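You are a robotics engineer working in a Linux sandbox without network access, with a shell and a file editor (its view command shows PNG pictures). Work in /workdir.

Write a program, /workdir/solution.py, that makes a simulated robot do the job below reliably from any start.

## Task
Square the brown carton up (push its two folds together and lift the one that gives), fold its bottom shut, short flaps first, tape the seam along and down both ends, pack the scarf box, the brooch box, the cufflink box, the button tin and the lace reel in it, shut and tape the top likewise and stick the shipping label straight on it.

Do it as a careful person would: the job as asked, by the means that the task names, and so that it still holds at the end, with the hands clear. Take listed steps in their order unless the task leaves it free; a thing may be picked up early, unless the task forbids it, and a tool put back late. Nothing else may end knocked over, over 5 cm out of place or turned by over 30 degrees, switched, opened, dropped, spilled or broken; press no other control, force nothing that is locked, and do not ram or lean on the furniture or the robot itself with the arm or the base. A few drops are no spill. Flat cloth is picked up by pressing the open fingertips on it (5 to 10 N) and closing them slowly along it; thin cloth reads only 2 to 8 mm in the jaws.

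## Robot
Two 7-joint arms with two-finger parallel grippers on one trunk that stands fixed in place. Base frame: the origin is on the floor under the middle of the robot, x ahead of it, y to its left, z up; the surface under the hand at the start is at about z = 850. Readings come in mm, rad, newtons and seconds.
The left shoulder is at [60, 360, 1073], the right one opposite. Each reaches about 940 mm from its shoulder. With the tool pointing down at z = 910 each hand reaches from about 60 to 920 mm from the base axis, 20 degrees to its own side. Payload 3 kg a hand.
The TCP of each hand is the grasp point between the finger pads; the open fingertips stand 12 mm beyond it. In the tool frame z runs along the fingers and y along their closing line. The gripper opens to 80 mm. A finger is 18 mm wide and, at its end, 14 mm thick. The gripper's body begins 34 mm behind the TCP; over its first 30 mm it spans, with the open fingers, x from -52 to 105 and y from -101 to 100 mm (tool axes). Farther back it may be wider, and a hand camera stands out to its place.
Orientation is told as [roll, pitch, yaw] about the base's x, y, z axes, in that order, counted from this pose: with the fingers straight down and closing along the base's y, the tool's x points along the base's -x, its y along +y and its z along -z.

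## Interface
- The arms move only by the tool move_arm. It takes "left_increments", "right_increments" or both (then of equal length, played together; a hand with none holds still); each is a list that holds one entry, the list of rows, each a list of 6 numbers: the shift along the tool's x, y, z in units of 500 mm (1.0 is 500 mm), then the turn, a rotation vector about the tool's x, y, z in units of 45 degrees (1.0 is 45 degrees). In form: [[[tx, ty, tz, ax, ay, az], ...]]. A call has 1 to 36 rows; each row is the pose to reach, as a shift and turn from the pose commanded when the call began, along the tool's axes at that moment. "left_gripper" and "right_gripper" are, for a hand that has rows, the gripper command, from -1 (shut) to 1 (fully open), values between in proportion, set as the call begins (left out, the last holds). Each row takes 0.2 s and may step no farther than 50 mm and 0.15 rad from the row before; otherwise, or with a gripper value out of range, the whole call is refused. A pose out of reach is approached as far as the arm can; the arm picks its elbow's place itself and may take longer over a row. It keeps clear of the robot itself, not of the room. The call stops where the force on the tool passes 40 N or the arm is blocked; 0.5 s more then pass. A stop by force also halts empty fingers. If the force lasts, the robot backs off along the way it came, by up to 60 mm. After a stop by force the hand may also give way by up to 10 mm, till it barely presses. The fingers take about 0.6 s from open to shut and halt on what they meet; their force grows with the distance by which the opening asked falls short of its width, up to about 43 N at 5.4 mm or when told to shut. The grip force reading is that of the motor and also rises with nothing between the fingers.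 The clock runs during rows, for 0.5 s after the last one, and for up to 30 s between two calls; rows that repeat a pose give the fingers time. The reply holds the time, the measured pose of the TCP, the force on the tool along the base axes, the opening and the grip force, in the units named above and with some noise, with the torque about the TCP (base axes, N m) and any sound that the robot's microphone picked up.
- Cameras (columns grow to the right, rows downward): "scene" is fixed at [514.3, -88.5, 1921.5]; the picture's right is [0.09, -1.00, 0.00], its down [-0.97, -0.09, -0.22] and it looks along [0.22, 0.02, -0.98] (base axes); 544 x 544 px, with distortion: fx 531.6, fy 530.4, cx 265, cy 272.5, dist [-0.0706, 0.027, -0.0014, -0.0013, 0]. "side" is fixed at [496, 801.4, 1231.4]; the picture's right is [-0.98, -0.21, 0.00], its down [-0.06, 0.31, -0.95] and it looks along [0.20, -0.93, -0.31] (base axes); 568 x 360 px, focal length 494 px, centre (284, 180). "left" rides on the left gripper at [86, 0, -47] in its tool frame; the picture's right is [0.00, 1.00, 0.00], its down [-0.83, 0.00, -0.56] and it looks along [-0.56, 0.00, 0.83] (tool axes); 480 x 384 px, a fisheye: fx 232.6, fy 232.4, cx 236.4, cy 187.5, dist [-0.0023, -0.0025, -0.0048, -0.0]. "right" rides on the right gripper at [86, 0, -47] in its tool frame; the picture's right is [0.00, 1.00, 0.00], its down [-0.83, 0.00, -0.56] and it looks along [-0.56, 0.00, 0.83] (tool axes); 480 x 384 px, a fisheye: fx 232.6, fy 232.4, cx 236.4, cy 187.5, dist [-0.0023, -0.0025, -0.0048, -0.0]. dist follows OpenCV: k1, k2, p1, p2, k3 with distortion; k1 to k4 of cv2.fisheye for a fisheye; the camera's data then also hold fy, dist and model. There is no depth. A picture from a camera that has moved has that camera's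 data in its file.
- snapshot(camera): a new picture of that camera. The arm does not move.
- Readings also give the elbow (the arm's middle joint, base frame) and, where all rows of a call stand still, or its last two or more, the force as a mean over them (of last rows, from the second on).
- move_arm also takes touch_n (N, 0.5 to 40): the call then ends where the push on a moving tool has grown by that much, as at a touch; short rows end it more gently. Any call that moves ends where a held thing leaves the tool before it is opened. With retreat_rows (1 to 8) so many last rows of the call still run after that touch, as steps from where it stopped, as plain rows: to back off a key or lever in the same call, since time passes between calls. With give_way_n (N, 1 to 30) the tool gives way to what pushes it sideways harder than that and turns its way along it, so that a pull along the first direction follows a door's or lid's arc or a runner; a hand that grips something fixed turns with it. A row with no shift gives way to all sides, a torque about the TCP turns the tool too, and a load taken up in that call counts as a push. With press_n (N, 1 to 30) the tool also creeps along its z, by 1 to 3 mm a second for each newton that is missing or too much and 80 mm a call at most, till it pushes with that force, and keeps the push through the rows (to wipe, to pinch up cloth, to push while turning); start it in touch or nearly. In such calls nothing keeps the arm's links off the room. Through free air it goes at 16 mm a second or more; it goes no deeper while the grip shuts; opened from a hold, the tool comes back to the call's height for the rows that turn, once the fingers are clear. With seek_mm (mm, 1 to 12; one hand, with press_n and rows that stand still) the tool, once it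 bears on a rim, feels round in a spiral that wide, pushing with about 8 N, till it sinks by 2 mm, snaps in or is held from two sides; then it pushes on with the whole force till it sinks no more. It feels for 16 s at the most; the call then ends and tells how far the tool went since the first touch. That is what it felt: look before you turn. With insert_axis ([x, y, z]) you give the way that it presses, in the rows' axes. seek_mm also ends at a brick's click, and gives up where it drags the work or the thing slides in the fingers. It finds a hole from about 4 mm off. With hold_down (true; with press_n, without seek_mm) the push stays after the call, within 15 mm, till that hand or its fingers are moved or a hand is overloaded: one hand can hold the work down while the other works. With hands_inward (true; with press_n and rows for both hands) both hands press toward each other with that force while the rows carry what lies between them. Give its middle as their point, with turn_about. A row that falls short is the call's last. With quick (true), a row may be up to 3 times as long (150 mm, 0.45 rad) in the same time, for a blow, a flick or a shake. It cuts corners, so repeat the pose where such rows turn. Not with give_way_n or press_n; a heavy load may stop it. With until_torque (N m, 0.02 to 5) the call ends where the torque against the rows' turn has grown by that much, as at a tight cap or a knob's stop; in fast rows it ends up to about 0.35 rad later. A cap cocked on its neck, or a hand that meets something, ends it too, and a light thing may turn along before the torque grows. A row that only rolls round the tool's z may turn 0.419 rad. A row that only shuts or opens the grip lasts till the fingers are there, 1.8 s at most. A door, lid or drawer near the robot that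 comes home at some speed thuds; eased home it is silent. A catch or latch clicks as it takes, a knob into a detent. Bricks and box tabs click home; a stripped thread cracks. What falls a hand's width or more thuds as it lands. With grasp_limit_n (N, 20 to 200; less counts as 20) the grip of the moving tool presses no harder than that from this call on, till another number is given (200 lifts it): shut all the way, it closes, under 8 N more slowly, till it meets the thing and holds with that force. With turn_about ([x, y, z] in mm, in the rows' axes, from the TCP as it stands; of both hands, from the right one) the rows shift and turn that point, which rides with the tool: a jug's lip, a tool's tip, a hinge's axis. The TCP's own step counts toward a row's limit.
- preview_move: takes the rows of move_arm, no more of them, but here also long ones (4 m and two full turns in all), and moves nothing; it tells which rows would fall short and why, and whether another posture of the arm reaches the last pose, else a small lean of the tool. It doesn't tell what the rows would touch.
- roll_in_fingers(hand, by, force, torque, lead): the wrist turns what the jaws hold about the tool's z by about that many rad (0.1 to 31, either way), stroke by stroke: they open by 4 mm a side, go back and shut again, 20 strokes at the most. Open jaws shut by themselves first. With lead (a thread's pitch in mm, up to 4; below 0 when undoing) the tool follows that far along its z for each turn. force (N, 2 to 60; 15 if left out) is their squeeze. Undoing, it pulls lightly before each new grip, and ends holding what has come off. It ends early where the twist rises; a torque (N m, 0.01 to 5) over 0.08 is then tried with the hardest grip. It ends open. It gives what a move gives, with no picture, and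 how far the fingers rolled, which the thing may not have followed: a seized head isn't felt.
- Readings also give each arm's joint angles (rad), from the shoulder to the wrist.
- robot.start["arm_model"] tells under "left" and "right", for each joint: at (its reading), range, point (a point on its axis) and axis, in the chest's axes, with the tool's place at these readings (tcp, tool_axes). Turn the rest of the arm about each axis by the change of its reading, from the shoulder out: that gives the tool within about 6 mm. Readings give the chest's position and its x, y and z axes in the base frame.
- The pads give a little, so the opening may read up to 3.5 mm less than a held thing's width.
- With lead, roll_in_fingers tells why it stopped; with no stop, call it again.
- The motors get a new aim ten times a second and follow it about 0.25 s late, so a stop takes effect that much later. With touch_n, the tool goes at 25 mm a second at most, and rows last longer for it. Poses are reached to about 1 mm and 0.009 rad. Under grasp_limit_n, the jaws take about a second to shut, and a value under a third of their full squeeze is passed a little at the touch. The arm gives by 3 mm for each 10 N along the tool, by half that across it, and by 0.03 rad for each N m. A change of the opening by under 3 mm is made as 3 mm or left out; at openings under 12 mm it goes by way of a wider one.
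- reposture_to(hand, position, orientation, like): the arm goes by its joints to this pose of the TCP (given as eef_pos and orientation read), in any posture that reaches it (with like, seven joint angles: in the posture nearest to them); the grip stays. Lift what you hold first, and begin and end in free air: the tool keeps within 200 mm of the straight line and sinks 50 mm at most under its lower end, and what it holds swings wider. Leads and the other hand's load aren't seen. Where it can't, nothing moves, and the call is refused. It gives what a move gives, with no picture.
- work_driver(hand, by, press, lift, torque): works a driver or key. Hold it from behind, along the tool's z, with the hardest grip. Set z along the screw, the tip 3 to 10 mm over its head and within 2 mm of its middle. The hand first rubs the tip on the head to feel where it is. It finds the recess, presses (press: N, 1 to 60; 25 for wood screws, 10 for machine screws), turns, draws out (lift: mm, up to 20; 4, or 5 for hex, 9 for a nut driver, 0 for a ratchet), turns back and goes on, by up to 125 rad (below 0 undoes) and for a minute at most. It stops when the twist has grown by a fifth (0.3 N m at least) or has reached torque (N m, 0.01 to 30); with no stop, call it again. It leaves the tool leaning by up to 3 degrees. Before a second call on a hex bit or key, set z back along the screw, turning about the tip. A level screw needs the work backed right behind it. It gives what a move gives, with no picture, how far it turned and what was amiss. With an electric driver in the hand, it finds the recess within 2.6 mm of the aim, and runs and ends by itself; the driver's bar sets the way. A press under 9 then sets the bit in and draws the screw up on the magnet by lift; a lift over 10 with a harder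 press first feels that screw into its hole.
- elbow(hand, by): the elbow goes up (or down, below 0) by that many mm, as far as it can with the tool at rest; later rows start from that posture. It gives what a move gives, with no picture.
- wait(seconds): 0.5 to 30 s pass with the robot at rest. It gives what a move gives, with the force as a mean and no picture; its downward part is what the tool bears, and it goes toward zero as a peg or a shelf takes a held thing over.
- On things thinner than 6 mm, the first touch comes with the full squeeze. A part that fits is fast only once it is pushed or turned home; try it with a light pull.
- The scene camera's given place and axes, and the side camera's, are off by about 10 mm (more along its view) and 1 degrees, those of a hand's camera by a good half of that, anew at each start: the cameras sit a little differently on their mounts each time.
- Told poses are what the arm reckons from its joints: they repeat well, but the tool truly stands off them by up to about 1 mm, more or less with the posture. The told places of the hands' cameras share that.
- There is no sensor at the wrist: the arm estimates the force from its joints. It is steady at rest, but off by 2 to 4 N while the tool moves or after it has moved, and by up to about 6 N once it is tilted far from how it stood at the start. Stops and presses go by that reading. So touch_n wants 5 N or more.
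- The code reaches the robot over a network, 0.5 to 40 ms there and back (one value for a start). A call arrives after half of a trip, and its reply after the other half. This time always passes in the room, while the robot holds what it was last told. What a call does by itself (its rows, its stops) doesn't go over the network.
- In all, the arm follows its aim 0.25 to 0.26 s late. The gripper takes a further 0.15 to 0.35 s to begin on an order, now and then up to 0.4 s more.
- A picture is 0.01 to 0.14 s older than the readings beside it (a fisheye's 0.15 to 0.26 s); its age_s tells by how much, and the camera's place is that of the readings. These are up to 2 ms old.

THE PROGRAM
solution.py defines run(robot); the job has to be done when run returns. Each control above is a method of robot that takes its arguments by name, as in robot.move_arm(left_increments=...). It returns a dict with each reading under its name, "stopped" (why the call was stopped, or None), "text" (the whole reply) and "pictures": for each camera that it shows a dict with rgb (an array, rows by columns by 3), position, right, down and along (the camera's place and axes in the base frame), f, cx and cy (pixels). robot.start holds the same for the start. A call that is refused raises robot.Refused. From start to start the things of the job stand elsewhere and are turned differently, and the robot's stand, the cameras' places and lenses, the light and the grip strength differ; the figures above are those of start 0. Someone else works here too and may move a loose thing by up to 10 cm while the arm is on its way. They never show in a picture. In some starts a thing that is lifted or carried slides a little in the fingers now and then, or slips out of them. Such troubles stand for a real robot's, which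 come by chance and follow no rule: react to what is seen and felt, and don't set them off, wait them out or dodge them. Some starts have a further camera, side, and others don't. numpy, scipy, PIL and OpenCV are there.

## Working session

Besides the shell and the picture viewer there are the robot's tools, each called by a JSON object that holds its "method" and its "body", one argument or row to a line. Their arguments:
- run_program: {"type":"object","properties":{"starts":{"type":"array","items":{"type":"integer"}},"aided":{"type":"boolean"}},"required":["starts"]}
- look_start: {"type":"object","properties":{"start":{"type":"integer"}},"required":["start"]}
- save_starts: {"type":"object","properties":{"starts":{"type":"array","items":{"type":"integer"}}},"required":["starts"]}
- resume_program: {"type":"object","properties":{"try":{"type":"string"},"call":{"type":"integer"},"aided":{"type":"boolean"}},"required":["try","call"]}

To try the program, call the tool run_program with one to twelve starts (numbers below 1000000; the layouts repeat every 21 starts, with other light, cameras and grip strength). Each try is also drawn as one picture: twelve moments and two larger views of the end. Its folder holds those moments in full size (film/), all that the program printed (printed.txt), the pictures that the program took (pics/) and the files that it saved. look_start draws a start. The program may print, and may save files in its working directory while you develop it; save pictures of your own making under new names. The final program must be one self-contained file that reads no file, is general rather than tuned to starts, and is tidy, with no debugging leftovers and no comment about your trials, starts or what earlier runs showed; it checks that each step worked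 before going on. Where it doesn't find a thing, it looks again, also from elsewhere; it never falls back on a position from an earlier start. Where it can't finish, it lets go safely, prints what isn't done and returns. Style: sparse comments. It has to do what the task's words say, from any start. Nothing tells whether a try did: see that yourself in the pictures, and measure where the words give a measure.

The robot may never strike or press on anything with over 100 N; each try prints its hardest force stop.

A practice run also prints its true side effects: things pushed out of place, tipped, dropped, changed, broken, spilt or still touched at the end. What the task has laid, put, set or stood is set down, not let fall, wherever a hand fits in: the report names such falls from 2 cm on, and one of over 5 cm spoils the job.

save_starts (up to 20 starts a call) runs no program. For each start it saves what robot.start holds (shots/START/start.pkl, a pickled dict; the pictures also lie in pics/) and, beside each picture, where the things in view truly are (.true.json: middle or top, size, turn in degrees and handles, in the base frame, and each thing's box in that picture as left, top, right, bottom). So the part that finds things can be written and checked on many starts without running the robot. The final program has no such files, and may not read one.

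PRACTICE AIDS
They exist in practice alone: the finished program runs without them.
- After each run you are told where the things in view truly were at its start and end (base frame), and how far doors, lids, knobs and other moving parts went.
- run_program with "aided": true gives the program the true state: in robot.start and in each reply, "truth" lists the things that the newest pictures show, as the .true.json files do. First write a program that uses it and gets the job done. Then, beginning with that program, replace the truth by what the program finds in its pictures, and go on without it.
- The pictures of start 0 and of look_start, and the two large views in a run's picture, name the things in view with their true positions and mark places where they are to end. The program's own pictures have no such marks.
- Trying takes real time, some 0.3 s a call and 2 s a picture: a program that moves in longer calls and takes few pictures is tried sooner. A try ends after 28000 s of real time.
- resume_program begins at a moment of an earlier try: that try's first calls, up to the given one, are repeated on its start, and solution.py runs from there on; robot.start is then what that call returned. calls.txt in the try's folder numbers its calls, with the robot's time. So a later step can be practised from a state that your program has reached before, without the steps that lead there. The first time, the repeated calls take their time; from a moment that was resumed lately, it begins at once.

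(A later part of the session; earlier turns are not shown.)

```bash
cd /workdir && cat src/m_steps.py
```

```text
# With its shoulder turned so far the left elbow stands wide, and the wrist stays bent while it works on the flaps.
WIDE = -0.4


def leaning(point, out, tilt, camera=1, corner=TIP):
    """A hand leaning towards `out`, its camera on that side (1) or opposite (-1), `corner` at the point."""
    R = aim(-Z * cos(tilt) - out * sin(tilt), camera * (out * cos(tilt) - Z * sin(tilt)))
    return pose(point - R @ corner, R)


def on_card(A, *hands):
    return all(1.5 < A.width(h) < 6 for h in hands)


def locate(A, hand, what, poses, find, least):
    """Looks from one pose after the other until the finder, whose last result is its score, is sure."""
    for T in poses:
        here = A.cmd[hand]
        *found, score = find([A.look(hand, [shifted(here, max(0, T[2, 3] - 40 - here[2, 3]) * Z), T], grip=80)])
        if score > least:
            return found[0] if len(found) == 1 else found
    raise Failed(f"{what} isn't to be seen")


def slide_flat(A, now, goal, edge):
    """Drags the flat carton to its place, turning it near the table's edge where there is room."""
    hand, middle = pose(vec(100, 0, 22), aim(-Z, -Y)), pose(75 * X)
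    free = vec(min(edge + 115, now[0, 3] + 20), (goal @ middle)[1, 3], TABLE)
    way = [pose(free, T[:3, :3]) @ inv(middle) for T in (now, goal)] if gap(now, goal)[1] > 0.15 else []
    A.go("right", [shifted(now @ hand, 50 * Z), shifted(now @ hand, 12 * Z)], grip=80)
    if A.go("right", shifted(now @ hand, -6 * Z), step=4, touch_n=6):
        hand[2, 3] += A.at("right")[2, 3] - (now @ hand)[2, 3] - 3
        A.go("right", [T @ hand for T in (now, *way, goal)], step=8, turn=0.03, hold=1)
    A.go("right", shifted(A.cmd["right"], 60 * Z))


def square_up(A, F, offset):
    """Pushes the two folds together and lifts the right one; the offset raises the fingertip that has to sit in it."""
    o, u = F[:3, 3], F[:3, 0]

    def left(s, h, tilt=7):
        return leaning(o + s * u + h * Z, -u, tilt, 1, vec(-9, 0, 12))

    def right(s, h, tilt=20):
        return leaning(o + s * u + h * Z, u, tilt, -1, vec(9, 0, 12))

    A.move([left(-150, 180), left(-122, 70)], [right(250, 180), right(272, 70)], grips={"left": 0, "right": 0})
    with contextlib.suppress(Failed):
        A.move(left(-119, 20, 5), right(269, 24, 16), step=12)
        up = bool(A.move(left(-118, 3.5, 5), right(268, 7.4 + offset, 16), step=3, hold=1, touch_n=12))
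        A.move(left(-106, 3.5 + up, 5), right(248, 7.4 + offset + up, 16), step=2, hold=2)
        A.go("right", [right(98 + 150 * cos(a) + a / 5, 2.5 + 150 * sin(a), 14 + a / 3) for a in (6, 12, 20)], step=3)
        angles = (30, 45, 60, 75, 90, 106)
        lefts = [left(-110 - max(0, 36 - 59 * cos(a) / sin(a)), 12 if a > 70 else 4) for a in angles]
        rights = [right(110 + 146 * cos(a), CARD + 146 * sin(a), min(40, a)) for a in angles]
        A.move(lefts, rights, step=6, turn=0.06, hold=4)
        A.move(lefts[:1:-1], rights[:1:-1], step=8)
    A.move([left(-115, 12), left(-135, 40), left(-160, 270)], [right(215, 140, 40), right(250, 170, 40), right(280, 280)], step=15, hold=2)


def stand_up(A, F, shear, B):
    """Takes the lying tube by its upper bottom flap and stands it with that flap on the left."""
    u, v = F[:3, 0], F[:3, 1]
    # Any lower, and the upright gripper would meet the table.
    height = max(110, 1.5 * CARD + SHORT * sin(shear))
    T = pose(apply(F, vec(SHORT * cos(shear), -WALL / 2 - 60, height)), aim(v, -u))
    A.go("left", shifted(A.cmd["left"], vec(-120, 0, 30)), grip=76)
    A.reposture("left", shifted(T, 220 * Z - 70 * v), like=[1.6, 0.7, -0.7, 1.9, -1.8, 0.9, 1.1])
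    A.go("left", [shifted(T, -70 * v), T], step=20, hold=1)
    A.grip("left", 0)
    require(on_card(A, "left"), "the fingers missed the carton's flap")
    end = B @ pose(vec(0, (SHORT + CARD) / 2, RIM_DOWN + 60), DOWN)
    yaw = math.degrees(rotvec(end[:3, :3] @ (rot(-u, 90) @ T[:3, :3]).T)[2])
    way = [shifted(T, 60 * Z), shifted(T, 120 * Z)]
    for t in np.linspace(0, 1, 9)[1:]:
        R = rot(Z, yaw * t**1.5) @ rot(-u, 90 * min(1, 1.3 * t)) @ T[:3, :3]
        p = T[:3, 3] + t * (end - T)[:3, 3]
        way.append(pose(vec(p[0], p[1], B[2, 3] + np.interp(t, (0, 0.25, 0.7, 1), (270, 330, 310, 265))), R))
    A.go("left", way + [shifted(end, 15 * Z)], step=25, turn=0.11)
    A.go("left", end, step=6, hold=1)


def on_flap(B, rim, out, angle, radius, along=0.0):
    """Point and normal on the outside of the flap on the side `out` (carton axes), folded inwards by the angle."""
    hinge = out * vec(LONG, SHORT, 0) / 2 + (rim - SUNK * abs(out[0])) * Z + along * np.cross(Z, out)
    normal = out * cos(angle) + Z * sin(angle)
    return apply(B, hinge + radius * (Z * cos(angle) - out * sin(angle)) + CARD * normal), B[:3, :3] @ normal


def pushing(B, rim, out, angle, radius, R, along=0.0):
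    """Fingertips with axes R rolling on a flap without slip; the jaws are shut if they close across the crease."""
    across = B[:3, :3] @ out @ R
    k = int(abs(across[1]) > abs(across[0]))
    corner = -(9, 14)[k] * np.sign(on_flap(B, rim, out, angle, 0)[1] @ R[:, k])
    point = on_flap(B, rim, out, angle, radius - corner * np.sign(across[k]), along)[0]
    return pose(point - R @ (TIP + corner * np.eye(3)[k]), R)


def flap_grip(B, rim, side, x, angle, shear=90.0, radius=60.0, pitch=0.0):
    hinge = vec(x, SHORT / 2, rim) + (side < 0) * vec(-SHORT * cos(shear), -SHORT * sin(shear), 0)
    return B @ turned(pose(hinge + vec(0, side * CARD / 2, radius), rot(Y, -pitch) @ DOWN), hinge, X, side * angle)


def by_flaps(A, rim, xs, plan, **options):
    """Moves both hands on their long flaps through (carton frame, left angle, right angle)."""
    A.move(*zip(*[(flap_grip(T, rim, 1, xs[0], a), flap_grip(T, rim, -1, xs[1], b)) for T, a, b in plan]), step=20, turn=0.1, **options)


def splay_top(A, B, goal):
    xs = 0, -70
    B, _ = take_flaps(A, B, RIM_UP, xs)
    up = shifted(goal, 100 * Z)
    by_flaps(A, RIM_UP, xs, [(B, -15, -15), (shifted(B, 20 * Z), -30, -30), (up, -50, -55), (up, -70, -80), (up, -85, -105)], hold=2)
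    by_flaps(A, RIM_UP, xs, [(up, -65, -80), (up, -42, -50), (shifted(goal, 10 * Z), -42, -50), (goal, -42, -50)], hold=1)
    A.grip("left", 40)
    A.go("left", [flap_grip(goal, RIM_UP, 1, 0, -42, radius=105), shifted(flap_grip(goal, RIM_UP, 1, 0, -30, radius=130), 20 * Z)], step=20)


def release(A, hand, B, rim, x):
    side = 1 if hand == "left" else -1
    A.grip(hand, 40)
    A.go(hand, flap_grip(B, rim, side, x - 25, -36, radius=105), step=15)


def take_flaps(A, B, rim, xs, shear=90.0):
    """Looks at the open carton and takes both long flaps. Returns its frame and shear."""
    for hand, side, x in zip(HANDS, (1, -1), xs):
        T = flap_grip(B, rim, side, x, 0, shear)
        high = pose(vec(*(T[:2, 3] + side * 60 * B[:2, 1] - 80 * B[:2, 0]), TABLE + max(rim + 180, 320)), T[:3, :3])
        A.ready(hand, high, A.chain[hand].elbow_out(high, WIDE if hand == "left" else 0))
    A.move(A.cmd["left"], A.cmd["right"], grips={"left": 80, "right": 80}, hold=2)
    views = [A.look(h) for h in HANDS]
    seen, shape, score = find_carton(views, B, rim, (shear, 0, 0, 0, 0), (20, 12, 12, 12, 12), (25, 10))
    if score < 0.24:
        views += [A.look(h, shifted(A.cmd[h], vec(-50, 0, 40))) for h in HANDS]
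        seen, shape, score = find_carton(views, B, rim, (shear, 0, 0, 0, 0), (25, 20, 20, 20, 20), (105, 25))
    require(score > 0.2, "the open carton isn't to be seen")
    B = seen
    grips = [flap_grip(B, rim, side, x, 0, shape[0]) for side, x in zip((1, -1), xs)]
    A.move(*[shifted(T, 45 * Z) for T in grips], grips={"left": 60, "right": 60})
    A.move(*grips, step=15, hold=1)
    A.move(*grips, grips={"left": 0, "right": 0}, hold=3)
    require(on_card(A, *HANDS), "the fingers missed a long flap")
    return B, shape[0]


def set_square(A, B, goal, shear):
    x = -70
    A.grip("left", 50)
    A.go("left", shifted(A.cmd["left"], 50 * Z))
    overshear(A, *take_flaps(A, B, RIM_DOWN, (0, x), shear), goal, x)


def overshear(A, B, shear, goal, x):
    plan = [(-15, shear)] + [(-30, a) for a in np.linspace(shear, 144, 9)]
    A.move(*zip(*[(flap_grip(B, RIM_DOWN, 1, 0, f), flap_grip(B, RIM_DOWN, -1, x, f, a)) for f, a in plan]), step=12, turn=0.08, hold=3)
    A.go("right", [flap_grip(B, RIM_DOWN, -1, x, -30, a) for a in (135, 125, 110, 100, 90)], step=12)
    frames = [shifted(B, 6 * Z), shifted(blend(B, goal, 0.5), 6 * Z), shifted(goal, 6 * Z), goal]
    by_flaps(A, RIM_DOWN, (0, x), [(T, -30, -30) for T in frames] + [(goal, a, a) for a in (-45, -58, -68)], hold=3)
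    by_flaps(A, RIM_DOWN, (0, x), [(goal, a, a) for a in (-50, -33)])
    release(A, "right", goal, RIM_DOWN, x)


def from_the_right(B, rim):
    return [viewing(apply(B, (rim - 10) * Z), 300, heading(B) + side, dip) for side, dip in ((65, 50), (45, 45), (80, 42))]


def watch(A, B, rim, shape, play, least=-90, what="the carton"):
    """Looks at the carton from its right side until it is seen with at least these angles. Returns its frame."""
    spreads = iter(((12, 6), (50, 15), (110, 30)))

    def find(views):
        seen, angles, score = find_carton(views, B, rim, shape, play, next(spreads))
        return seen, score * all(angles >= least)

    return locate(A, "right", what, from_the_right(B, rim), find, 0.29)


def sideways(B, pitch, lean=0.0):
    """Axes of the right hand with its jaws along the seam and its camera to the right."""
    return B[:3, :3] @ rot(X, -lean) @ aim(vec(sin(pitch), 0, -cos(pitch)), -Y)


# A push on a short flap skews the open tube and turns the flap towards the held wall. So it is pushed close to that wall, whose
# upright flap guides it in, and the finger drifts off the guide. Columns: angle, radius, y, pitch, lean, angle of the guide.
FAR = np.array([(-15, 53, 37, 22, -20, -5), (20, 54, 37, 16, -20, -4), (50, 54, 25, 6, -14, -2), (78, 54, 13, -2, -9, -1),
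                (102, 54, 13, -2, -8, -1), (112, 53, 13, -1, -6, -22), (128, 50, 13, 3, -2, -36)])
NEAR = np.array([(-25, 64, 22, 42, -20, -3), (30, 64, 22, 42, -20, -2), (65, 60, 18, 42, -12, 2), (90, 57, 17, 42, -5, 2),
                 (104, 56, 17, 40, -3, 0), (128, 50, 17, 24, 0, -24)])


def corner(B, rim, angle):
    return flap_grip(B, rim, 1, -102, angle, pitch=47)


def fold_short(A, B, rim, out, hold):
    table = FAR if out[0] > 0 else NEAR

    def both(angles):
        rows = [(a, *(np.interp(a, table[:, 0], column) for column in table.T[1:])) for a in angles]
        return ([hold(guide) for *_, guide in rows],
                [pushing(B, rim, out, a, radius, sideways(B, pitch, lean), out[0] * y) for a, radius, y, pitch, lean, _ in rows])

    (guide,), (first,) = both(table[:1, 0])
    start = shifted(first, (B[2, 3] + rim + 110 - first[2, 3]) * Z)
    A.go("right", [shifted(A.cmd["right"], (start - A.cmd["right"])[2, 3] * Z), shifted(start, -70 * B[:3, 1])], grip=0)
    A.move(guide, [start, first], step=20, turn=0.1)
    for a in ((0, 15), (30,), (45,), (60,), (75,), (85,), (95,), (102,), (112,), (128,)):
        A.move(*both(a), step=5, turn=0.08)
    A.move(hold(-26), both((112,))[1] + [shifted(both((100,))[1][0], 12 * Z), shifted(both((70,))[1][0], 30 * Z)], step=8)
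    A.go("right", [shifted(A.cmd["right"], 45 * Z), pose(apply(B, vec(20, -130, rim + 120)), sideways(B, 20))])


def regrip(A, way):
    A.grip("left", 40)
    A.go("left", way, step=20)
    A.grip("left", 0)
    require(on_card(A, "left"), "the fingers missed the left flap")


def fold_flaps(A, B, rim):
    ahead, side = B[:3, 0], B[:3, 1]

    def top(x, y, z):
        return apply(B, vec(x, y, rim + z))

    def press(x, z, pitch=0):
        return pose(top(x + middle, -60, z + 12), sideways(B, pitch, 5))

    def push(angle, lift=0):
        return shifted(pushing(B, rim, -Y, angle, 55, sideways(B, 0, -45), 40), lift * Z)

    def astride(angle, lift=0):
        point = on_flap(B, rim, Y, angle, 52, 85)[0] - 23 * side + lift * Z
        return leaning(point, -ahead, 38, corner=vec(9, 0, 12))

    A.go("right", [shifted(A.cmd["right"], 40 * Z), pose(top(20, -150, 130), sideways(B, 20))])
    for out, x, pitch in ((X, -88, 20), (-X, 50, 8)):
        hold = functools.partial(flap_grip, B, rim, 1, x, pitch=pitch)
        regrip(A, hold(-26))
        fold_short(A, B, rim, out, hold)
    A.set_elbow("left", 1160)
    regrip(A, [flap_grip(B, rim, 1, -96, -26, pitch=22), corner(B, rim, -26)])
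    A.go("left", corner(B, rim, -2), turn=0.08)
    seen = watch(A, B, rim, (88, 50, 50, -2, -33), (10, 35, 35, 6, 15), (0, 40, 40, -90, -90), "the carton with its short flaps folded in")
    middle = (inv(B) @ seen)[0, 3]
    A.go("right", press(-18, 75, 15))
    A.go("right", press(-20, 55, 15))
    A.go("right", [press(-12, 42, 15), press(-3, 27, 15)], step=5)
    A.go("right", [press(2, 15, 5), press(2, 8)], step=5)
    A.go("right", press(1, -5), step=5)
    A.go("left", [corner(B, rim, 20), corner(B, rim, 42)], turn=0.08)
    A.go("right", [press(0, 80), pose(top(30, -150, 100), sideways(B, 0, -15)), shifted(push(-50, 40), -35 * side)], step=25)
    A.go("right", [shifted(push(-50), -20 * side), push(-50)], step=10)
    A.go("right", [push(a) for a in (-30, 0, 25, 50, 75, 93)], step=6, hold=1)
    A.go("left", corner(B, rim, 18), turn=0.08)
    A.grip("left", 46)
    A.go("left", astride(14), step=10)
    A.go("left", [astride(a) for a in (30, 50, 75, 94)], step=6, hold=1)
    A.go("right", [push(93, 20), shifted(push(93, 110), -100 * side)], step=20)
    return watch(A, seen, rim, (89, 90, 90, 90, 87), (3, 0, 0, 20, 20), 76, "the carton with its long flaps lying flat")


def retake_top(A, B, goal):
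    T = flap_grip(B, RIM_UP, 1, 0, -37)
    high = shifted(flap_grip(B, RIM_UP, 1, 0, 0), vec(-40, 150, 160))
    A.ready("left", high, A.chain["left"].elbow_out(high, WIDE))
    A.go("left", [flap_grip(B, RIM_UP, 1, 0, -37, radius=130), T], step=25, grip=50)
    A.grip("left", 0, grasp_limit_n=200)
    require(on_card(A, "left"), "the fingers missed the left flap")
    by_flaps(A, RIM_UP, (0, -70), [(B, -30, -30), (blend(B, goal, 0.5), -30, -20), (goal, -30, -8), (goal, -30, -32)])
    release(A, "right", goal, RIM_UP, -70)
```

```bash
cd /workdir && cat src/n_tape.py src/o_pack.py
```

```text
# The tape gun's frame lies at its middle, x from the handle to the roller, z along the roll's axis.
# It is held with the handle's end resting under the hand's camera, so that its weight can't turn it in the jaws.
DRAG = pose(vec(-48, -16, 23), DOWN)
HANDLE = pose(vec(-48, -16, -1), rot(Y, -20.5) @ DOWN)
ROLLER = vec(139.5, -47, 0)
TAIL = 55


def gun_way(G, edge):
    """From the gun's place out to where the hand has room for a deep grip."""
    return [G] + [shifted(G, vec(edge + 115 - G[0, 3], y, 0)) for y in (4, 66)]


def grip_handle(A, T):
    """Shuts the fingers on the gun's handle, or opens them again if it isn't there."""
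    held = not A.go("right", T, grip=45, step=5, turn=0.08, hold=1, touch_n=15) and 20 < A.grip("right", 0) < 24.5
    if not held:
        A.grip("right", 45)
    return held


def drag_gun(A, way):
    A.go("right", [shifted(G @ DRAG, Z) for G in way], step=10, hold=1)
    A.grip("right", 45)


def take_gun(A, room):
    """Finds the gun, pulls it clear of its neighbours and lifts it."""
    G = gun_way(room.gun, room.edge)[-1] if room.gun_out else room.gun
    A.ready("right", viewing(apply(G, -20 * X), 380, heading(G), 60))
    for _ in range(3):
        poses = [viewing(apply(G, -20 * X), distance, side, 58) for distance, side in ((250, 0), (380, -25), (400, 25))]
        G = locate(A, "right", "the tape gun", poses, lambda views: find_gun(views, apply(G, 36 * X)[:2], 150), 0.38)
        if not room.gun_out:
            room.gun = G
        way = gun_way(room.gun, room.edge)[1 + room.gun_out:]
        A.go("right", [shifted(G @ DRAG, 60 * Z), shifted(G @ DRAG, 25 * Z)], grip=45)
        if grip_handle(A, G @ DRAG):
            G, room.gun_out = way[-1], True
            drag_gun(A, way)
            A.go("right", shifted(G @ HANDLE, 14 * Z), turn=0.08)
            if grip_handle(A, G @ HANDLE):
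                room.gun_in_hand = True
                A.go("right", shifted(G @ HANDLE, 30 * Z), step=8)
                return
    raise Failed("the fingers miss the tape gun")


def with_gun(A, room, work):
    """Does some work with the gun in the right hand, and begins anew if it slips out."""
    for _ in range(4):
        try:
            if not room.gun_in_hand:
                take_gun(A, room)
            return work()
        except Slipped:
            room.gun_in_hand = False
    raise Failed("the tape gun keeps slipping out")


def put_gun(A, room):
    way = gun_way(room.gun, room.edge)[::-1]
    here, over = A.cmd["right"], shifted(way[0] @ HANDLE, 120 * Z)
    A.go("right", [shifted(blend(here, over, 0.5), vec(0, -40, 70)), over, shifted(way[0] @ HANDLE, 40 * Z)], step=30, turn=0.11)
    A.go("right", way[0] @ HANDLE, step=5, hold=1, touch_n=15)
    A.grip("right", 45)
    room.gun_in_hand = False
    A.go("right", shifted(way[0] @ DRAG, 3 * Z), step=8, turn=0.08)
    if grip_handle(A, way[0] @ DRAG):
        drag_gun(A, way[1:])
        room.gun_out = False
    A.go("right", shifted(A.cmd["right"], 100 * Z), step=20)
    require(not room.gun_out, "the tape gun can't be put back")


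def rolling(B, x, z, slope, twist=0):
    """The hand that holds the roller at x, z of the carton, the gun's handle raised by the slope. Weak jaws press harder with a twist."""
    R = np.column_stack([X * cos(slope) - Z * sin(slope), X * sin(slope) + Z * cos(slope), -Y])
    return B @ pose(vec(x, 0, z) - R @ ROLLER, R) @ turned(HANDLE, HANDLE[:3, 3], Z, twist)


def roll(A, B, top, way, **options):
    """Takes the roller through (x, height over the top, slope and perhaps twist)."""
    A.go("right", [rolling(B, x, top + z, *angles) for x, z, *angles in way], **options)


def tape_end(A, B, top, out, slope, heights, push, twist=0):
    """Rolls along the far (1) or near (-1) end wall. The gun yields in the jaws under this push, so the hand keeps closing in."""
    first, last = heights
    for more in (0, 1, 2):
        before, turn = A.rips, twist * (1 + 0.4 * more)
        roll(A, B, top, [(out * (END + 26), first, slope)], step=15)
        roll(A, B, top, [(out * (END + 6), first, slope)], step=4, hold=1)
        wall = apply(inv(B) @ A.at("right") @ inv(HANDLE), ROLLER)[0] - out * (push + 4 * more)
        roll(A, B, top, [(wall, first, slope, 0.8 * turn), (wall - 4 * out, last, slope, turn)], step=4, turn=0.04)
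        if A.rips - before >= 1 + (more == 0):
            return wall - 4 * out
        roll(A, B, top, [(out * (END + 26), last, slope)], step=10)
    raise Failed("no tape sticks to the carton's end")


def steadying(B, x, z):
    """The left hand with its fingertips on the left rim of the shut carton."""
    return leaning(apply(B, vec(x, 64, z)), B[:3, 1], 38, corner=vec(9, 0, 12))


def tape_seam(A, B, top, pressing):
    ahead, side = B[:3, 0], B[:3, 1]

    def aside(z):
        return steadying(B, -10, top + z)

    here, over = A.cmd["right"], rolling(B, END + 30, top + 15, 82)
    A.go("right", [shifted(here, vec(-60, 0, 200)), shifted(blend(here, over, 0.5), vec(-40, -60, 150)), shifted(over, vec(-30, -80, 20)), over], step=25, turn=0.1)
    if gap(A.cmd["left"], pressing)[0] < 20:
        A.go("left", pressing, step=4)
    roll(A, B, top, [(END + 26, -TAIL, 85)], step=15)
    A.set_elbow("right", 1400)
    wall = tape_end(A, B, top, 1, 85, (-TAIL, -3), 8, np.interp(A.last["right_grasp_force"], (20, 30), (-7, 0)))
    roll(A, B, top, [(wall + 1, 5, 80), (wall - 6, 8.5, 75)], step=3)
    roll(A, B, top, [(25, 8.3, 68)], step=7)
    here = A.cmd["left"]
    upright = leaning(apply(B, vec(-115, 130, top + 35)), unit(side / 2 - ahead), 22)
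    A.go("left", [shifted(here, 20 * Z - 20 * ahead), shifted(here, 30 * Z - 30 * ahead + 60 * side), upright,
                  shifted(aside(30), 50 * side), aside(20)], step=20, grip=80)
    A.go("left", aside(-7), step=5)
    roll(A, B, top, [(-40, 8, 66), (-END - 2, 7.5, 64)], step=7)
    roll(A, B, top, [(-END - 26, 7, 56), (-END - 38, 0, 36)], step=12, turn=0.08)
    wall = tape_end(A, B, top, -1, 22, (-8, -TAIL), 4)
    roll(A, B, top, [(wall - 22, -TAIL, 24)], step=8)
    A.go("right", [shifted(rolling(B, -END - 50, top - 20, 45), -80 * side), shifted(rolling(B, -END - 50, top + 60, 60), -200 * side)], step=20)
    A.go("left", aside(60), step=15)


def pinch(P, clear):
    """Both hands with their fingertips at the long walls, on the y axis of the frame P."""
    return [P @ pose(out * (SHORT / 2 + CARD + clear) - 9 * X - R @ vec(9, 0, 12), R)
            for out in (Y, -Y) for R in [aim(-out * cos(15) + X * sin(15), -X)]]


def quarter_turn(A, first, last, corners):
    """Rolls the pinched carton by 90 degrees, its corners (in the pinch frame) clear of the table."""
    A.move(*pinch(first, -5), step=4, hold=1)
    way = []
    for t in np.linspace(0, 1, 11):
        P = blend(first, last, t)
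        way.append(shifted(P, (apply(first, corners)[:, 2].min() + 15 - apply(P, corners)[:, 2].min()) * Z))
    A.move(*zip(*[pinch(P, -5) for P in way]), step=15, turn=0.1)
    A.move(*pinch(last, -5), step=5, hold=1)
    A.move(*pinch(last, 15), step=7)


def turn_over(A, B, goal):
    tall = RIM_DOWN + CARD
    corners = np.array([(x, 0, z) for x in (-END, END) for z in (-tall / 2, tall / 2)])
    stands = [B @ pose(tall / 2 * Z), goal @ pose(END * Z, rot(Y, 90)), goal @ pose(tall / 2 * Z, rot(Y, 180))]
    holds = [pose(vec(-30, 0, 50)), pose(vec(-35, 0, 12), rot(Y, -90))]
    first = stands[0] @ holds[0]
    over = pinch(shifted(first, 90 * Z), 50)
    for hand, T in zip(HANDS, over):
        A.ready(hand, shifted(T, vec(-40, 0, 1170 - T[2, 3])))
    A.move(*zip(over, pinch(first, 15)), step=25, grips={"left": 20, "right": 20})
    for i, hold in enumerate(holds):
        if i:
            A.move(*zip(*[pinch(blend(stands[1] @ holds[0], stands[1] @ hold, t), 15) for t in (0.25, 0.5, 0.75, 1)]), turn=0.12)
        quarter_turn(A, stands[i] @ hold, stands[i + 1] @ hold, apply(inv(hold), corners))
    A.move(*pinch(shifted(stands[2] @ holds[1], 170 * Z), 70), step=25)


# The hand only fits into the carton's middle, so the things are stacked there:
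# size, colour, place across the carton, height of what it rests on, lean of the hand, grip off the middle, gap at release.
THINGS = {
    "scarf box": ((110, 50, 28), (68, 134, 125), -14, 3.5, 29.5, 12, 12),
    "brooch box": ((50, 45, 26), (212, 113, 138), -43, 31.5, 31, -4, 4),
    "cufflink box": ((55, 40, 30), (57, 66, 104), 14, 31.5, 13, 12, 9),
    "button tin": ((52, 52, 30), (212, 166, 54), -43, 57.5, 26, 0, 3),
    "lace reel": ((52, 52, 30), (220, 207, 183), 14, 61.5, 5, 0, 3),
}


def wound(T):
    """How far the left wrist is turned from the middle of its range."""
    return wrap(heading(T) - 120)


def swing(start, goal, count=6):
    """Poses from start to goal whose camera does not pass the end of the wrist's range."""
    yaw = wound(goal) - wound(start)
    unwound = pose(goal[:3, 3], rot(Z, -yaw) @ goal[:3, :3])
    way = [(blend(start, unwound, t), t) for t in np.linspace(0, 1, count + 1)[1:]]
    return [pose(T[:3, 3], rot(Z, yaw * t) @ T[:3, :3]) for T, t in way]


def holding(name):
    """The hand in the frame of a thing, which lies at the middle of its top, x along its length."""
    size, _, _, _, lean, off, _ = THINGS[name]
    return leaning(vec(off, 0, -16 - 3 * (size[0] == size[1])), -X, lean, -1)


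def higher(T, by):
    """With its wrist far out, the arm can only rise if it also draws back."""
    return shifted(T, max(0, by) * vec(-np.interp(apply(T, -260 * Z)[0], (660, 800), (0, 0.7)), 0, 1))


def raised(grip, height):
    """Over a grip, and away from the carton."""
    return higher(shifted(grip, vec(0, 0.4 * max(0, height - 35), min(height, 70))), height - 70)


def posture(A, T):
    """The left arm's joints at a pose, and how far (mm) they miss it."""
    return A.chain["left"].solve(T, (0, 0.6, 0, 1.6, 0, 1.2, math.radians(wound(T) - 50)), 0.1, held=[0])


def in_reach(A, T):
    """The pose, drawn back until the left arm isn't stretched."""
    while posture(A, T)[0][3] < 0.75 and T[0, 3] > 500:
        T = shifted(T, -15 * X)
    return T


def reach_for(A, name, T, walls, others):
    """Of the ways to grip a thing, one that the arm reaches well and that keeps it off the rest. Returns the hand and the thing's width in it."""
    size, chain, options = THINGS[name][0], A.chain["left"], []
    for roll, turn in itertools.product((0, 6, 12, 20), range(0, 360, 20 if size[0] == size[1] else 90 if size[0] < 60 else 180)):
        grip, along, width = T @ pose(R=rot(Z, turn)) @ holding(name), T[:3, :3] @ rot(Z, turn) @ X, size[turn % 180 == 0]
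        grip = turned(grip, grip[:3, 3], along, -roll * np.sign(along[1]))
        points = hand_points([raised(grip, h) for h in (0, 35, 70, 110)], width + 20)
        cost = abs(wound(grip) - 100) + 2 * roll**2 + 80 * max(0, 10 - clearance(points, walls)) + 40 * max(0, 3 - clearance(points, others))
        options.append((cost, len(options), grip, width))
    best = math.inf, None, None
    for cost, _, grip, width in sorted(options):
        if cost < best[0]:
            q, miss = posture(A, grip)
            _, points, axes = chain.forward(q)
            wrist = points[5] + np.outer((-80, -40, 0, 40, 80), axes[5])
            cost += 3000 * max(0, 0.35 - min(*(q - chain.low), *(chain.high - q))) + 30 * max(0, 70 - clearance(wrist, walls))
            if miss < 1 and cost < best[0]:
                best = cost, grip, width
    require(best[1] is not None, f"the {name} is out of reach")
    return best[1:]


def over(A, T):
    """Takes the left hand to a high pose without winding its wrist up."""
    up = higher(A.cmd["left"], TABLE + 225 - A.cmd["left"][2, 3])
    return [in_reach(A, P) for P in (up, *swing(up, T))]


def search(A, room, name):
    """Looks for a thing from several sides. Returns its frame, or None if it lies in the carton."""
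    B, size, colour = room.carton, *THINGS[name][:2]
    for target, side in (((680, 130), -20), ((720, 330), 0), ((800, 150), 20), ((620, 480), 20)):
        view = A.look("left", over(A, viewing(vec(*target, TABLE), 360, side, 68)), grip=80)
        view.blocks += [(B @ F, half) for F, half in carton(RIM_UP, 90, 0, 0, -36, -50)[1]]
        found = [find_thing([view], name, target, 210, base) for base in (0, 7)]
        T, score = next((f for f in found[1:] if f[0] is not None and on_mat(room, f[0])), found[0])
        if score > SURE:
            return T
        if side < 0:
            view = A.look("left", over(A, viewing(apply(B, 50 * Z), 280, heading(B) - 10, 72)))
            if patches([view], colour, 45, size[1] / 2, B[:2, 3], 80)[0][1] > 0.15:
                return None
    raise Failed(f"the {name} isn't to be seen")


def on_mat(room, T):
    return cv2.pointPolygonTest(room.mat[:, :2].astype(np.float32), (float(T[0, 3]), float(T[1, 3])), False) > 0


def stays(view, name, T, base):
    """Whether the thing's edges fit that place about as well as any place near it."""
    here, near = (fit([view], solid(THINGS[name][0], base), spot(T), spread)[2] for spread in ((2, 2), (45, 20)))
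    return here > 0.85 * near


def pick(A, room, name, wary):
    """Takes a thing if it still lies where it was last seen. Returns its width in the fingers, or None."""
    walls = [(room.carton @ F, half) for F, half in carton(RIM_UP, 90, 0, 0, -38, -50)[1]]
    others = [(F @ pose(-THINGS[n][0][2] / 2 * Z), vec(*THINGS[n][0]) / 2) for n, F in room.things.items() if n != name]
    before = room.things[name]
    grip, _ = reach_for(A, name, before, walls, others)
    view = A.look("left", [*over(A, raised(grip, 170)), in_reach(A, raised(grip, 70))], grip=80)
    base = 7 * on_mat(room, before)
    T, score = find_thing([view], name, before[:2, 3], 120, base)
    room.things[name] = T if score > SURE else search(A, room, name)
    if score <= SURE or gap(before, T)[0] > 20:
        return None
    grip, width = reach_for(A, name, T, walls, others)
    if gap(A.cmd["left"], grip)[1] > 0.5:
        A.go("left", over(A, raised(grip, 170)))
    A.go("left", [in_reach(A, raised(grip, 70)), raised(grip, 35)], grip=width + 20)
    between = not A.go("left", grip, step=5, hold=1, touch_n=15) and (not wary or stays(A.look("left"), name, T, base))
    if between and abs(A.grip("left", 0, grasp_limit_n=20) - width + 1) < 4:
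        return width
    A.grip("left", width + 25)
    A.go("left", [raised(grip, 35), in_reach(A, raised(grip, 70))])
    return None


def put_in(A, B, name, width):
    """Returns whether the thing is then seen in its place."""
    size, _, y, base, lean, _, drop = THINGS[name]
    place = B @ pose(vec(0, y, base + size[2] + drop), rot(Z, -90 if lean > 10 else -100)) @ holding(name)
    here, above = A.cmd["left"], shifted(place, (TABLE + 225 - place[2, 3]) * Z)
    A.go("left", [raised(here, 35), in_reach(A, raised(here, 110))])
    A.go("left", over(A, shifted(above, vec(-20, 220, 0))) + [above])
    A.go("left", shifted(place, 40 * Z), step=20)
    A.go("left", place, step=5, touch_n=12)
    A.grip("left", width + 14)
    view = A.look("left", [shifted(A.cmd["left"], 30 * Z), above], step=20)
    return find_thing([view], name, apply(B, y * Y)[:2], 40, base)[1] > 0.1


def pack(A, room, name):
    for attempt in range(10):
        width = pick(A, room, name, attempt < 4)
        if width:
            try:
                placed = put_in(A, room.carton, name, width)
            except Slipped:
                placed = False
                A.go("left", A.cmd["left"], hold=8)
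            room.things[name] = None if placed else search(A, room, name)
        if room.things[name] is None:
            del room.things[name]
            return
    raise Failed(f"the {name} can't be carried")
```

```bash
cd /workdir && cat src/p_label.py src/r_job.py; cat src/z_model.txt; cat exp/ends.py
```

```text
def reaching(pitch):
    """Axes of the right hand with its fingers forward and down, one jaw above the other."""
    return aim(vec(cos(pitch), 0, -sin(pitch)), -Y)


def take_label(A, L):
    def near(x, y, z, pitch=30):
        return L @ pose(vec(x - 39, y + 10, z + 5) - reaching(40) @ TIP, reaching(pitch))

    # With the elbow up the wrist would be straight here, so the elbow goes far out.
    A.ready("right", near(-130, 0, 220), A.chain["right"].solve(near(-130, 0, 220), (-1.1, 0.95, 1.5, 1.8, -2, 0.6, -0.5), held=[1])[0])
    for _ in range(3):
        poses = near(-70, 0, 120), near(-110, 50, 190), near(-110, -50, 190)
        L = locate(A, "right", "the label", poses, lambda views: find_label(views, L[:2, 3], 130), 0.5)
        A.go("right", [near(-70, 0, 120), near(-30, 0, 10, 40)], grip=44)
        under = not A.go("right", near(0, 0, 0, 40), step=5, hold=1, touch_n=15)
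        if under:
            A.go("right", near(0, 0, 5, 40), grip=0, hold=4, touch_n=35)
        if under and A.width("right") < 4:
            A.go("right", [near(-10, 0, 20, 40), near(-20, 0, 60, 40)], step=6)
            if A.width("right") > 0.15:
                A.go("right", near(-60, 0, 150), step=15)
                return
        A.grip("right", 44)
        A.go("right", near(-40, 0, 10, 40), step=10)
    raise Failed("the fingers miss the label")


def stick_label(A, B):
    L = B @ pose(vec(-5, -27, RIM_UP + CARD))

    def hold(pitch, z):
        return L @ pose(vec(-19, 10, z) - reaching(pitch) @ vec(0, 0, 32), reaching(pitch))

    def dab(x, z):
        return L @ pose(vec(x, 0, z + 10.5), DOWN)

    A.move([steadying(B, 45, RIM_UP + z) for z in (170, 25)], [shifted(hold(30, 100), vec(40, -150, 10)), hold(30, 100)], step=20)
    A.go("left", steadying(B, 45, RIM_UP - 2), step=5)
    for press in (3, 5, 7):
        A.go("right", [hold(30, 70), hold(32, 45), hold(40, 22)], step=6)
        A.go("right", [hold(48, 7), hold(50, 3), hold(50, -12)], step=2.5, touch_n=9)
        here = A.cmd["right"]
        A.go("right", [shifted(here, -press * Z)] * 5 + [shifted(here, 2 * Z)], step=2)
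        A.grip("right", 14)
        A.go("right", [shifted(here, -d * here[:3, 2]) for d in (10, 20, 30, 90)], step=10)
        if A.grip("right", 0) < 0.15:
            break
    else:
        raise Failed("the label keeps sticking to the fingers")
    A.go("left", [steadying(B, 45, RIM_UP + 60), shifted(steadying(B, 0, RIM_UP + 200), 200 * B[:3, 1])])
    A.ready("right", dab(-45, 190))
    A.go("right", dab(-45, 30), grip=30)
    for x in (-45, 0, 45):
        A.go("right", [dab(x, 8), dab(x, -4)], step=6, hold=1)
        A.go("right", dab(x, 8))
    A.go("right", dab(0, 100))


PARK = {"left": pose(vec(520, 250, 1170), DOWN), "right": pose(vec(520, -300, 1170), DOWN)}


def look_round(A, targets):
    """Looks at a target with each hand from five sides and learns how the cameras sit."""
    angles = (380, 0, 66), (340, -50, 56), (270, -10, 50), (340, 45, 58), (300, 5, 68)
    for hand, target in zip(HANDS, targets):
        A.ready(hand, viewing(target, *angles[0]))
    pics, blocks = {h: [] for h in HANDS}, []
    for angle in angles:
        A.move(*[viewing(target, *angle) for target in targets], grips={"left": 80, "right": 80}, hold=2)
        blocks.append(A.blocks())
        for hand in HANDS:
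            pics[hand].append(A.picture(hand))
    for hand in HANDS:
        A.mount[hand] = calibrate(pics[hand], A.at(hand))
    return [[View(mounted(pic, A.mount[hand]), b) for pic, b in zip(pics[hand], blocks)] for hand in HANDS]


def survey(A, room):
    wanted = {
        "edge": (lambda: find_edge(left + right), 0.25),
        "mat": (lambda: find_mat(left), 0.25),
        "gun": (lambda: find_gun(right), 0.35),
        "label": (lambda: find_label(right), 0.45),
        "carton": (lambda: find_flat(right, on_table(720, -50, -90), ((130, 190), 45)), 0.28),
        **{name: (lambda name=name: find_thing(left, name, (740, 240), (220, 280)), SURE) for name in THINGS},
    }
    found = {}
    for x, y in ((720, 170), (760, 300), (660, 220)):
        left, right = look_round(A, (vec(x, y, TABLE), vec(x + 10, -185 - y / 2, TABLE)))
        for name in wanted.keys() - found.keys():
            find, least = wanted[name]
            place, score = find()
            if score > least:
                found[name] = place
        if len(found) == len(wanted):
            break
    require(len(found) == len(wanted), "not to be seen: " + ", ".join(wanted.keys() - found.keys()))
    room.things = {name: found.pop(name) for name in THINGS}
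    vars(room).update(found)
    lay_out(room)


def lay_out(room):
    """Picks the places to work at."""
    left, right = room.mat[:, 1].min(), room.gun[1, 3] + 64
    ahead = min(np.clip(700, room.edge + 135, room.edge + 155), room.label[0, 3] - 178)
    room.flat = on_table(ahead, min(max(-15, right + 345), left - 160), -90)
    room.work = on_table(np.clip(room.edge + 120, 672, 692), np.clip(left - 130, -90, -40), -11)
    room.packing = on_table(room.work[0, 3], np.clip(left - 180, -95, -40), -23)


def see_flat(A, near):
    poses = [viewing(apply(near, 95 * X), *angle) for angle in ((330, 0, 66), (400, 30, 60), (400, -30, 60))]
    return locate(A, "right", "the flat carton", poses, lambda views: find_flat(views, near, (110, 30)), 0.3)


def see_tube(A, near):
    poses = [viewing(apply(near, vec(70, 0, 50)), *angle) for angle in ((360, 0, 58), (400, -25, 56), (300, 0, 68))]
    above, aside = A.look("left"), A.cmd["right"]
    found = locate(A, "right", "the carton", poses, lambda views: find_tube([above, *views], near), 0.23)
    A.go("right", aside, grip=0)
    return found


def open_carton(A, room):
    F = room.carton
    for offset in (0, -0.7, 0.7, 0):
        for _ in range(3):
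            if gap(F, room.flat)[0] > 12 or gap(F, room.flat)[1] > 0.06:
                slide_flat(A, F, room.flat, room.edge)
                F = see_flat(A, room.flat)
        square_up(A, F, offset)
        F, shear = see_tube(A, F)
        if shear > 30:
            break
        F = see_flat(A, F)
    else:
        raise Failed("the carton's fold doesn't lift")
    standing = on_table(*room.work[:2, 3], 15)
    stand_up(A, F, shear, standing)
    set_square(A, standing, room.work, shear + 10)


def shut_bottom(A, room):
    room.carton = fold_flaps(A, room.work, RIM_DOWN)


def tape(A, room, rim):
    pressing = shifted(A.cmd["left"], -3.5 * Z)
    with_gun(A, room, lambda: tape_seam(A, room.carton, rim + CARD, pressing))
    with_gun(A, room, lambda: put_gun(A, room))
    A.ready("left", PARK["left"])
    room.carton = watch(A, room.carton, rim, (90, 90, 90, 90, 90), (4, 0, 0, 0, 0))
    require(tape_share(A.look("right"), room.carton, rim) > 0.85, "the tape doesn't cover the seam")


def tape_bottom(A, room):
    tape(A, room, RIM_DOWN)


def turn_up(A, room):
    upright = on_table(*room.work[:2, 3], 0)
    turn_over(A, room.carton, upright)
    splay_top(A, upright, room.packing)
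    room.carton = room.packing


def fill(A, room):
    for name in THINGS:
        pack(A, room, name)


def shut_top(A, room):
    retake_top(A, room.carton, room.work)
    room.carton = fold_flaps(A, room.work, RIM_UP)


def tape_top(A, room):
    tape(A, room, RIM_UP)


def label(A, room):
    B = room.carton
    take_label(A, room.label)
    stick_label(A, B)
    L = locate(A, "right", "the label on the carton", from_the_right(B, RIM_UP), lambda views: find_label(views, B[:2, 3], 60, RIM_UP + 2, heading(B)), 0.45)
    require(abs(heading(inv(B) @ L)) < 6, "the label lies askew")


STEPS = {
    "find the things": survey,
    "square the carton up": open_carton,
    "fold its bottom shut": shut_bottom,
    "tape its bottom": tape_bottom,
    "turn it over": turn_up,
    "pack the things": fill,
    "fold its top shut": shut_top,
    "tape its top": tape_top,
    "stick the label on": label,
}


def let_go(A, room):
    """Sets down what the hands hold and takes them away."""
    with contextlib.suppress(Failed, A.robot.Refused):
        A.sync()
        if room.gun_in_hand:
            A.go("right", shifted(A.cmd["right"], vec(0, -60, 60)), step=15)
            put_gun(A, room)
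    laden = [h for h in HANDS if A.width(h) > 0.15 and A.last[h + "_grasp_force"] > 8]
    for hands in [laden] if laden and on_card(A, *laden) else zip(laden):
        with contextlib.suppress(Failed, A.robot.Refused):
            drop = min(hand_points([A.cmd[h]], A.width(h))[:, 2].min() for h in hands) - TABLE - 5
            A.move(**{h: shifted(A.cmd[h], -drop * Z) for h in hands}, step=5, touch_n=6)
    for hand in sorted(HANDS, key=lambda h: -A.cmd[h][2, 3]):
        with contextlib.suppress(Failed, A.robot.Refused):
            A.grip(hand, min(80, A.width(hand) + 25))
            back = shifted(A.cmd[hand], -40 * A.cmd[hand][:3, 2])
            up = shifted(back, max(0, 1170 - back[2, 3]) * Z)
            A.go(hand, [back, up, pose(PARK[hand][:3, 3], up[:3, :3])], step=15)


def run(robot):
    A, room, left_to_do = Arms(robot), types.SimpleNamespace(gun_out=False, gun_in_hand=False), dict(STEPS)
    try:
        for name, step in STEPS.items():
            step(A, room)
            del left_to_do[name]
        A.ready("right", PARK["right"])
    except (Failed, robot.Refused) as trouble:
        print("Stopped:", trouble)
        let_go(A, room)
    print("Not done: " + ", ".join(left_to_do) if left_to_do else "The carton is packed, taped and labelled.")


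MODEL = {'left': {'at': [-0.8128, -0.41452, -0.01292, 2.41292, -0.00576, 1.14354, -0.82188], 'range': [[-2.86234, 2.86234], [-1.72788, 1.72788], [-2.86234, 2.86234], [0.10472, 3.03687], [-2.86234, 2.86234], [-0.57596, 3.12414], [-3.64774, 2.07694]], 'point': [[60.0, 360.0, 0.0], [60.0, 360.0, 0.0], [-27.5, 267.6, 289.2], [23.6, 323.1, 322.5], [284.4, 604.5, 238.3], [284.4, 604.5, 238.3], [344.2, 669.0, 131.2]], 'axis': [[0.0, 0.0, -1.0], [-0.7262, 0.6875, 0.0], [0.2769, 0.2925, -0.9153], [-0.7343, 0.6788, -0.0052], [-0.6193, -0.6667, 0.4148], [-0.7327, 0.6806, 0.0001], [0.0004, 0.0003, 1.0]], 'slides': [False, False, False, False, False, False, False], 'tcp': [344.2, 669.0, 31.2], 'tool_axes': [[-1.0, -0.0003, 0.0004], [-0.0003, 1.0, -0.0003], [-0.0004, -0.0003, -1.0]]}, 'right': {'at': [0.18064, -0.23736, 0.122, 2.19266, 0.03054, 1.1849, 0.28746], 'range': [[-2.86234, 2.86234], [-1.72788, 1.72788], [-2.86234, 2.86234], [0.10472, 3.03687], [-2.86234, 2.86234], [-0.57596, 3.12414], [-3.64774, 2.07694]], 'point': [[60.0, -360.0, 0.0], [60.0, -360.0, 0.0], [-13.1, -373.3, 307.1], [63.4, -349.2, 326.4], [433.6, -237.0, 258.2], [433.6, -237.0, 258.2], [517.9, -212.1, 151.2]], 'axis': [[0.0, 0.0, 1.0], [-0.1796, 0.9837, 0.0], [-0.2313, -0.0422, 0.972], [-0.2946, 0.9552, -0.0286], [0.8883, 0.2627, -0.3766], [-0.2838, 0.9589, -0.0004], [-0.0001, -0.0004, -1.0]], 'slides': [False, False, False, False, False, False, False], 'tcp': [517.9, -212.1, 51.2], 'tool_axes': [[-1.0, -0.0003, 0.0001], [-0.0003, 1.0, -0.0004], [-0.0001, -0.0004, -1.0]]}}

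ENDS = True
```

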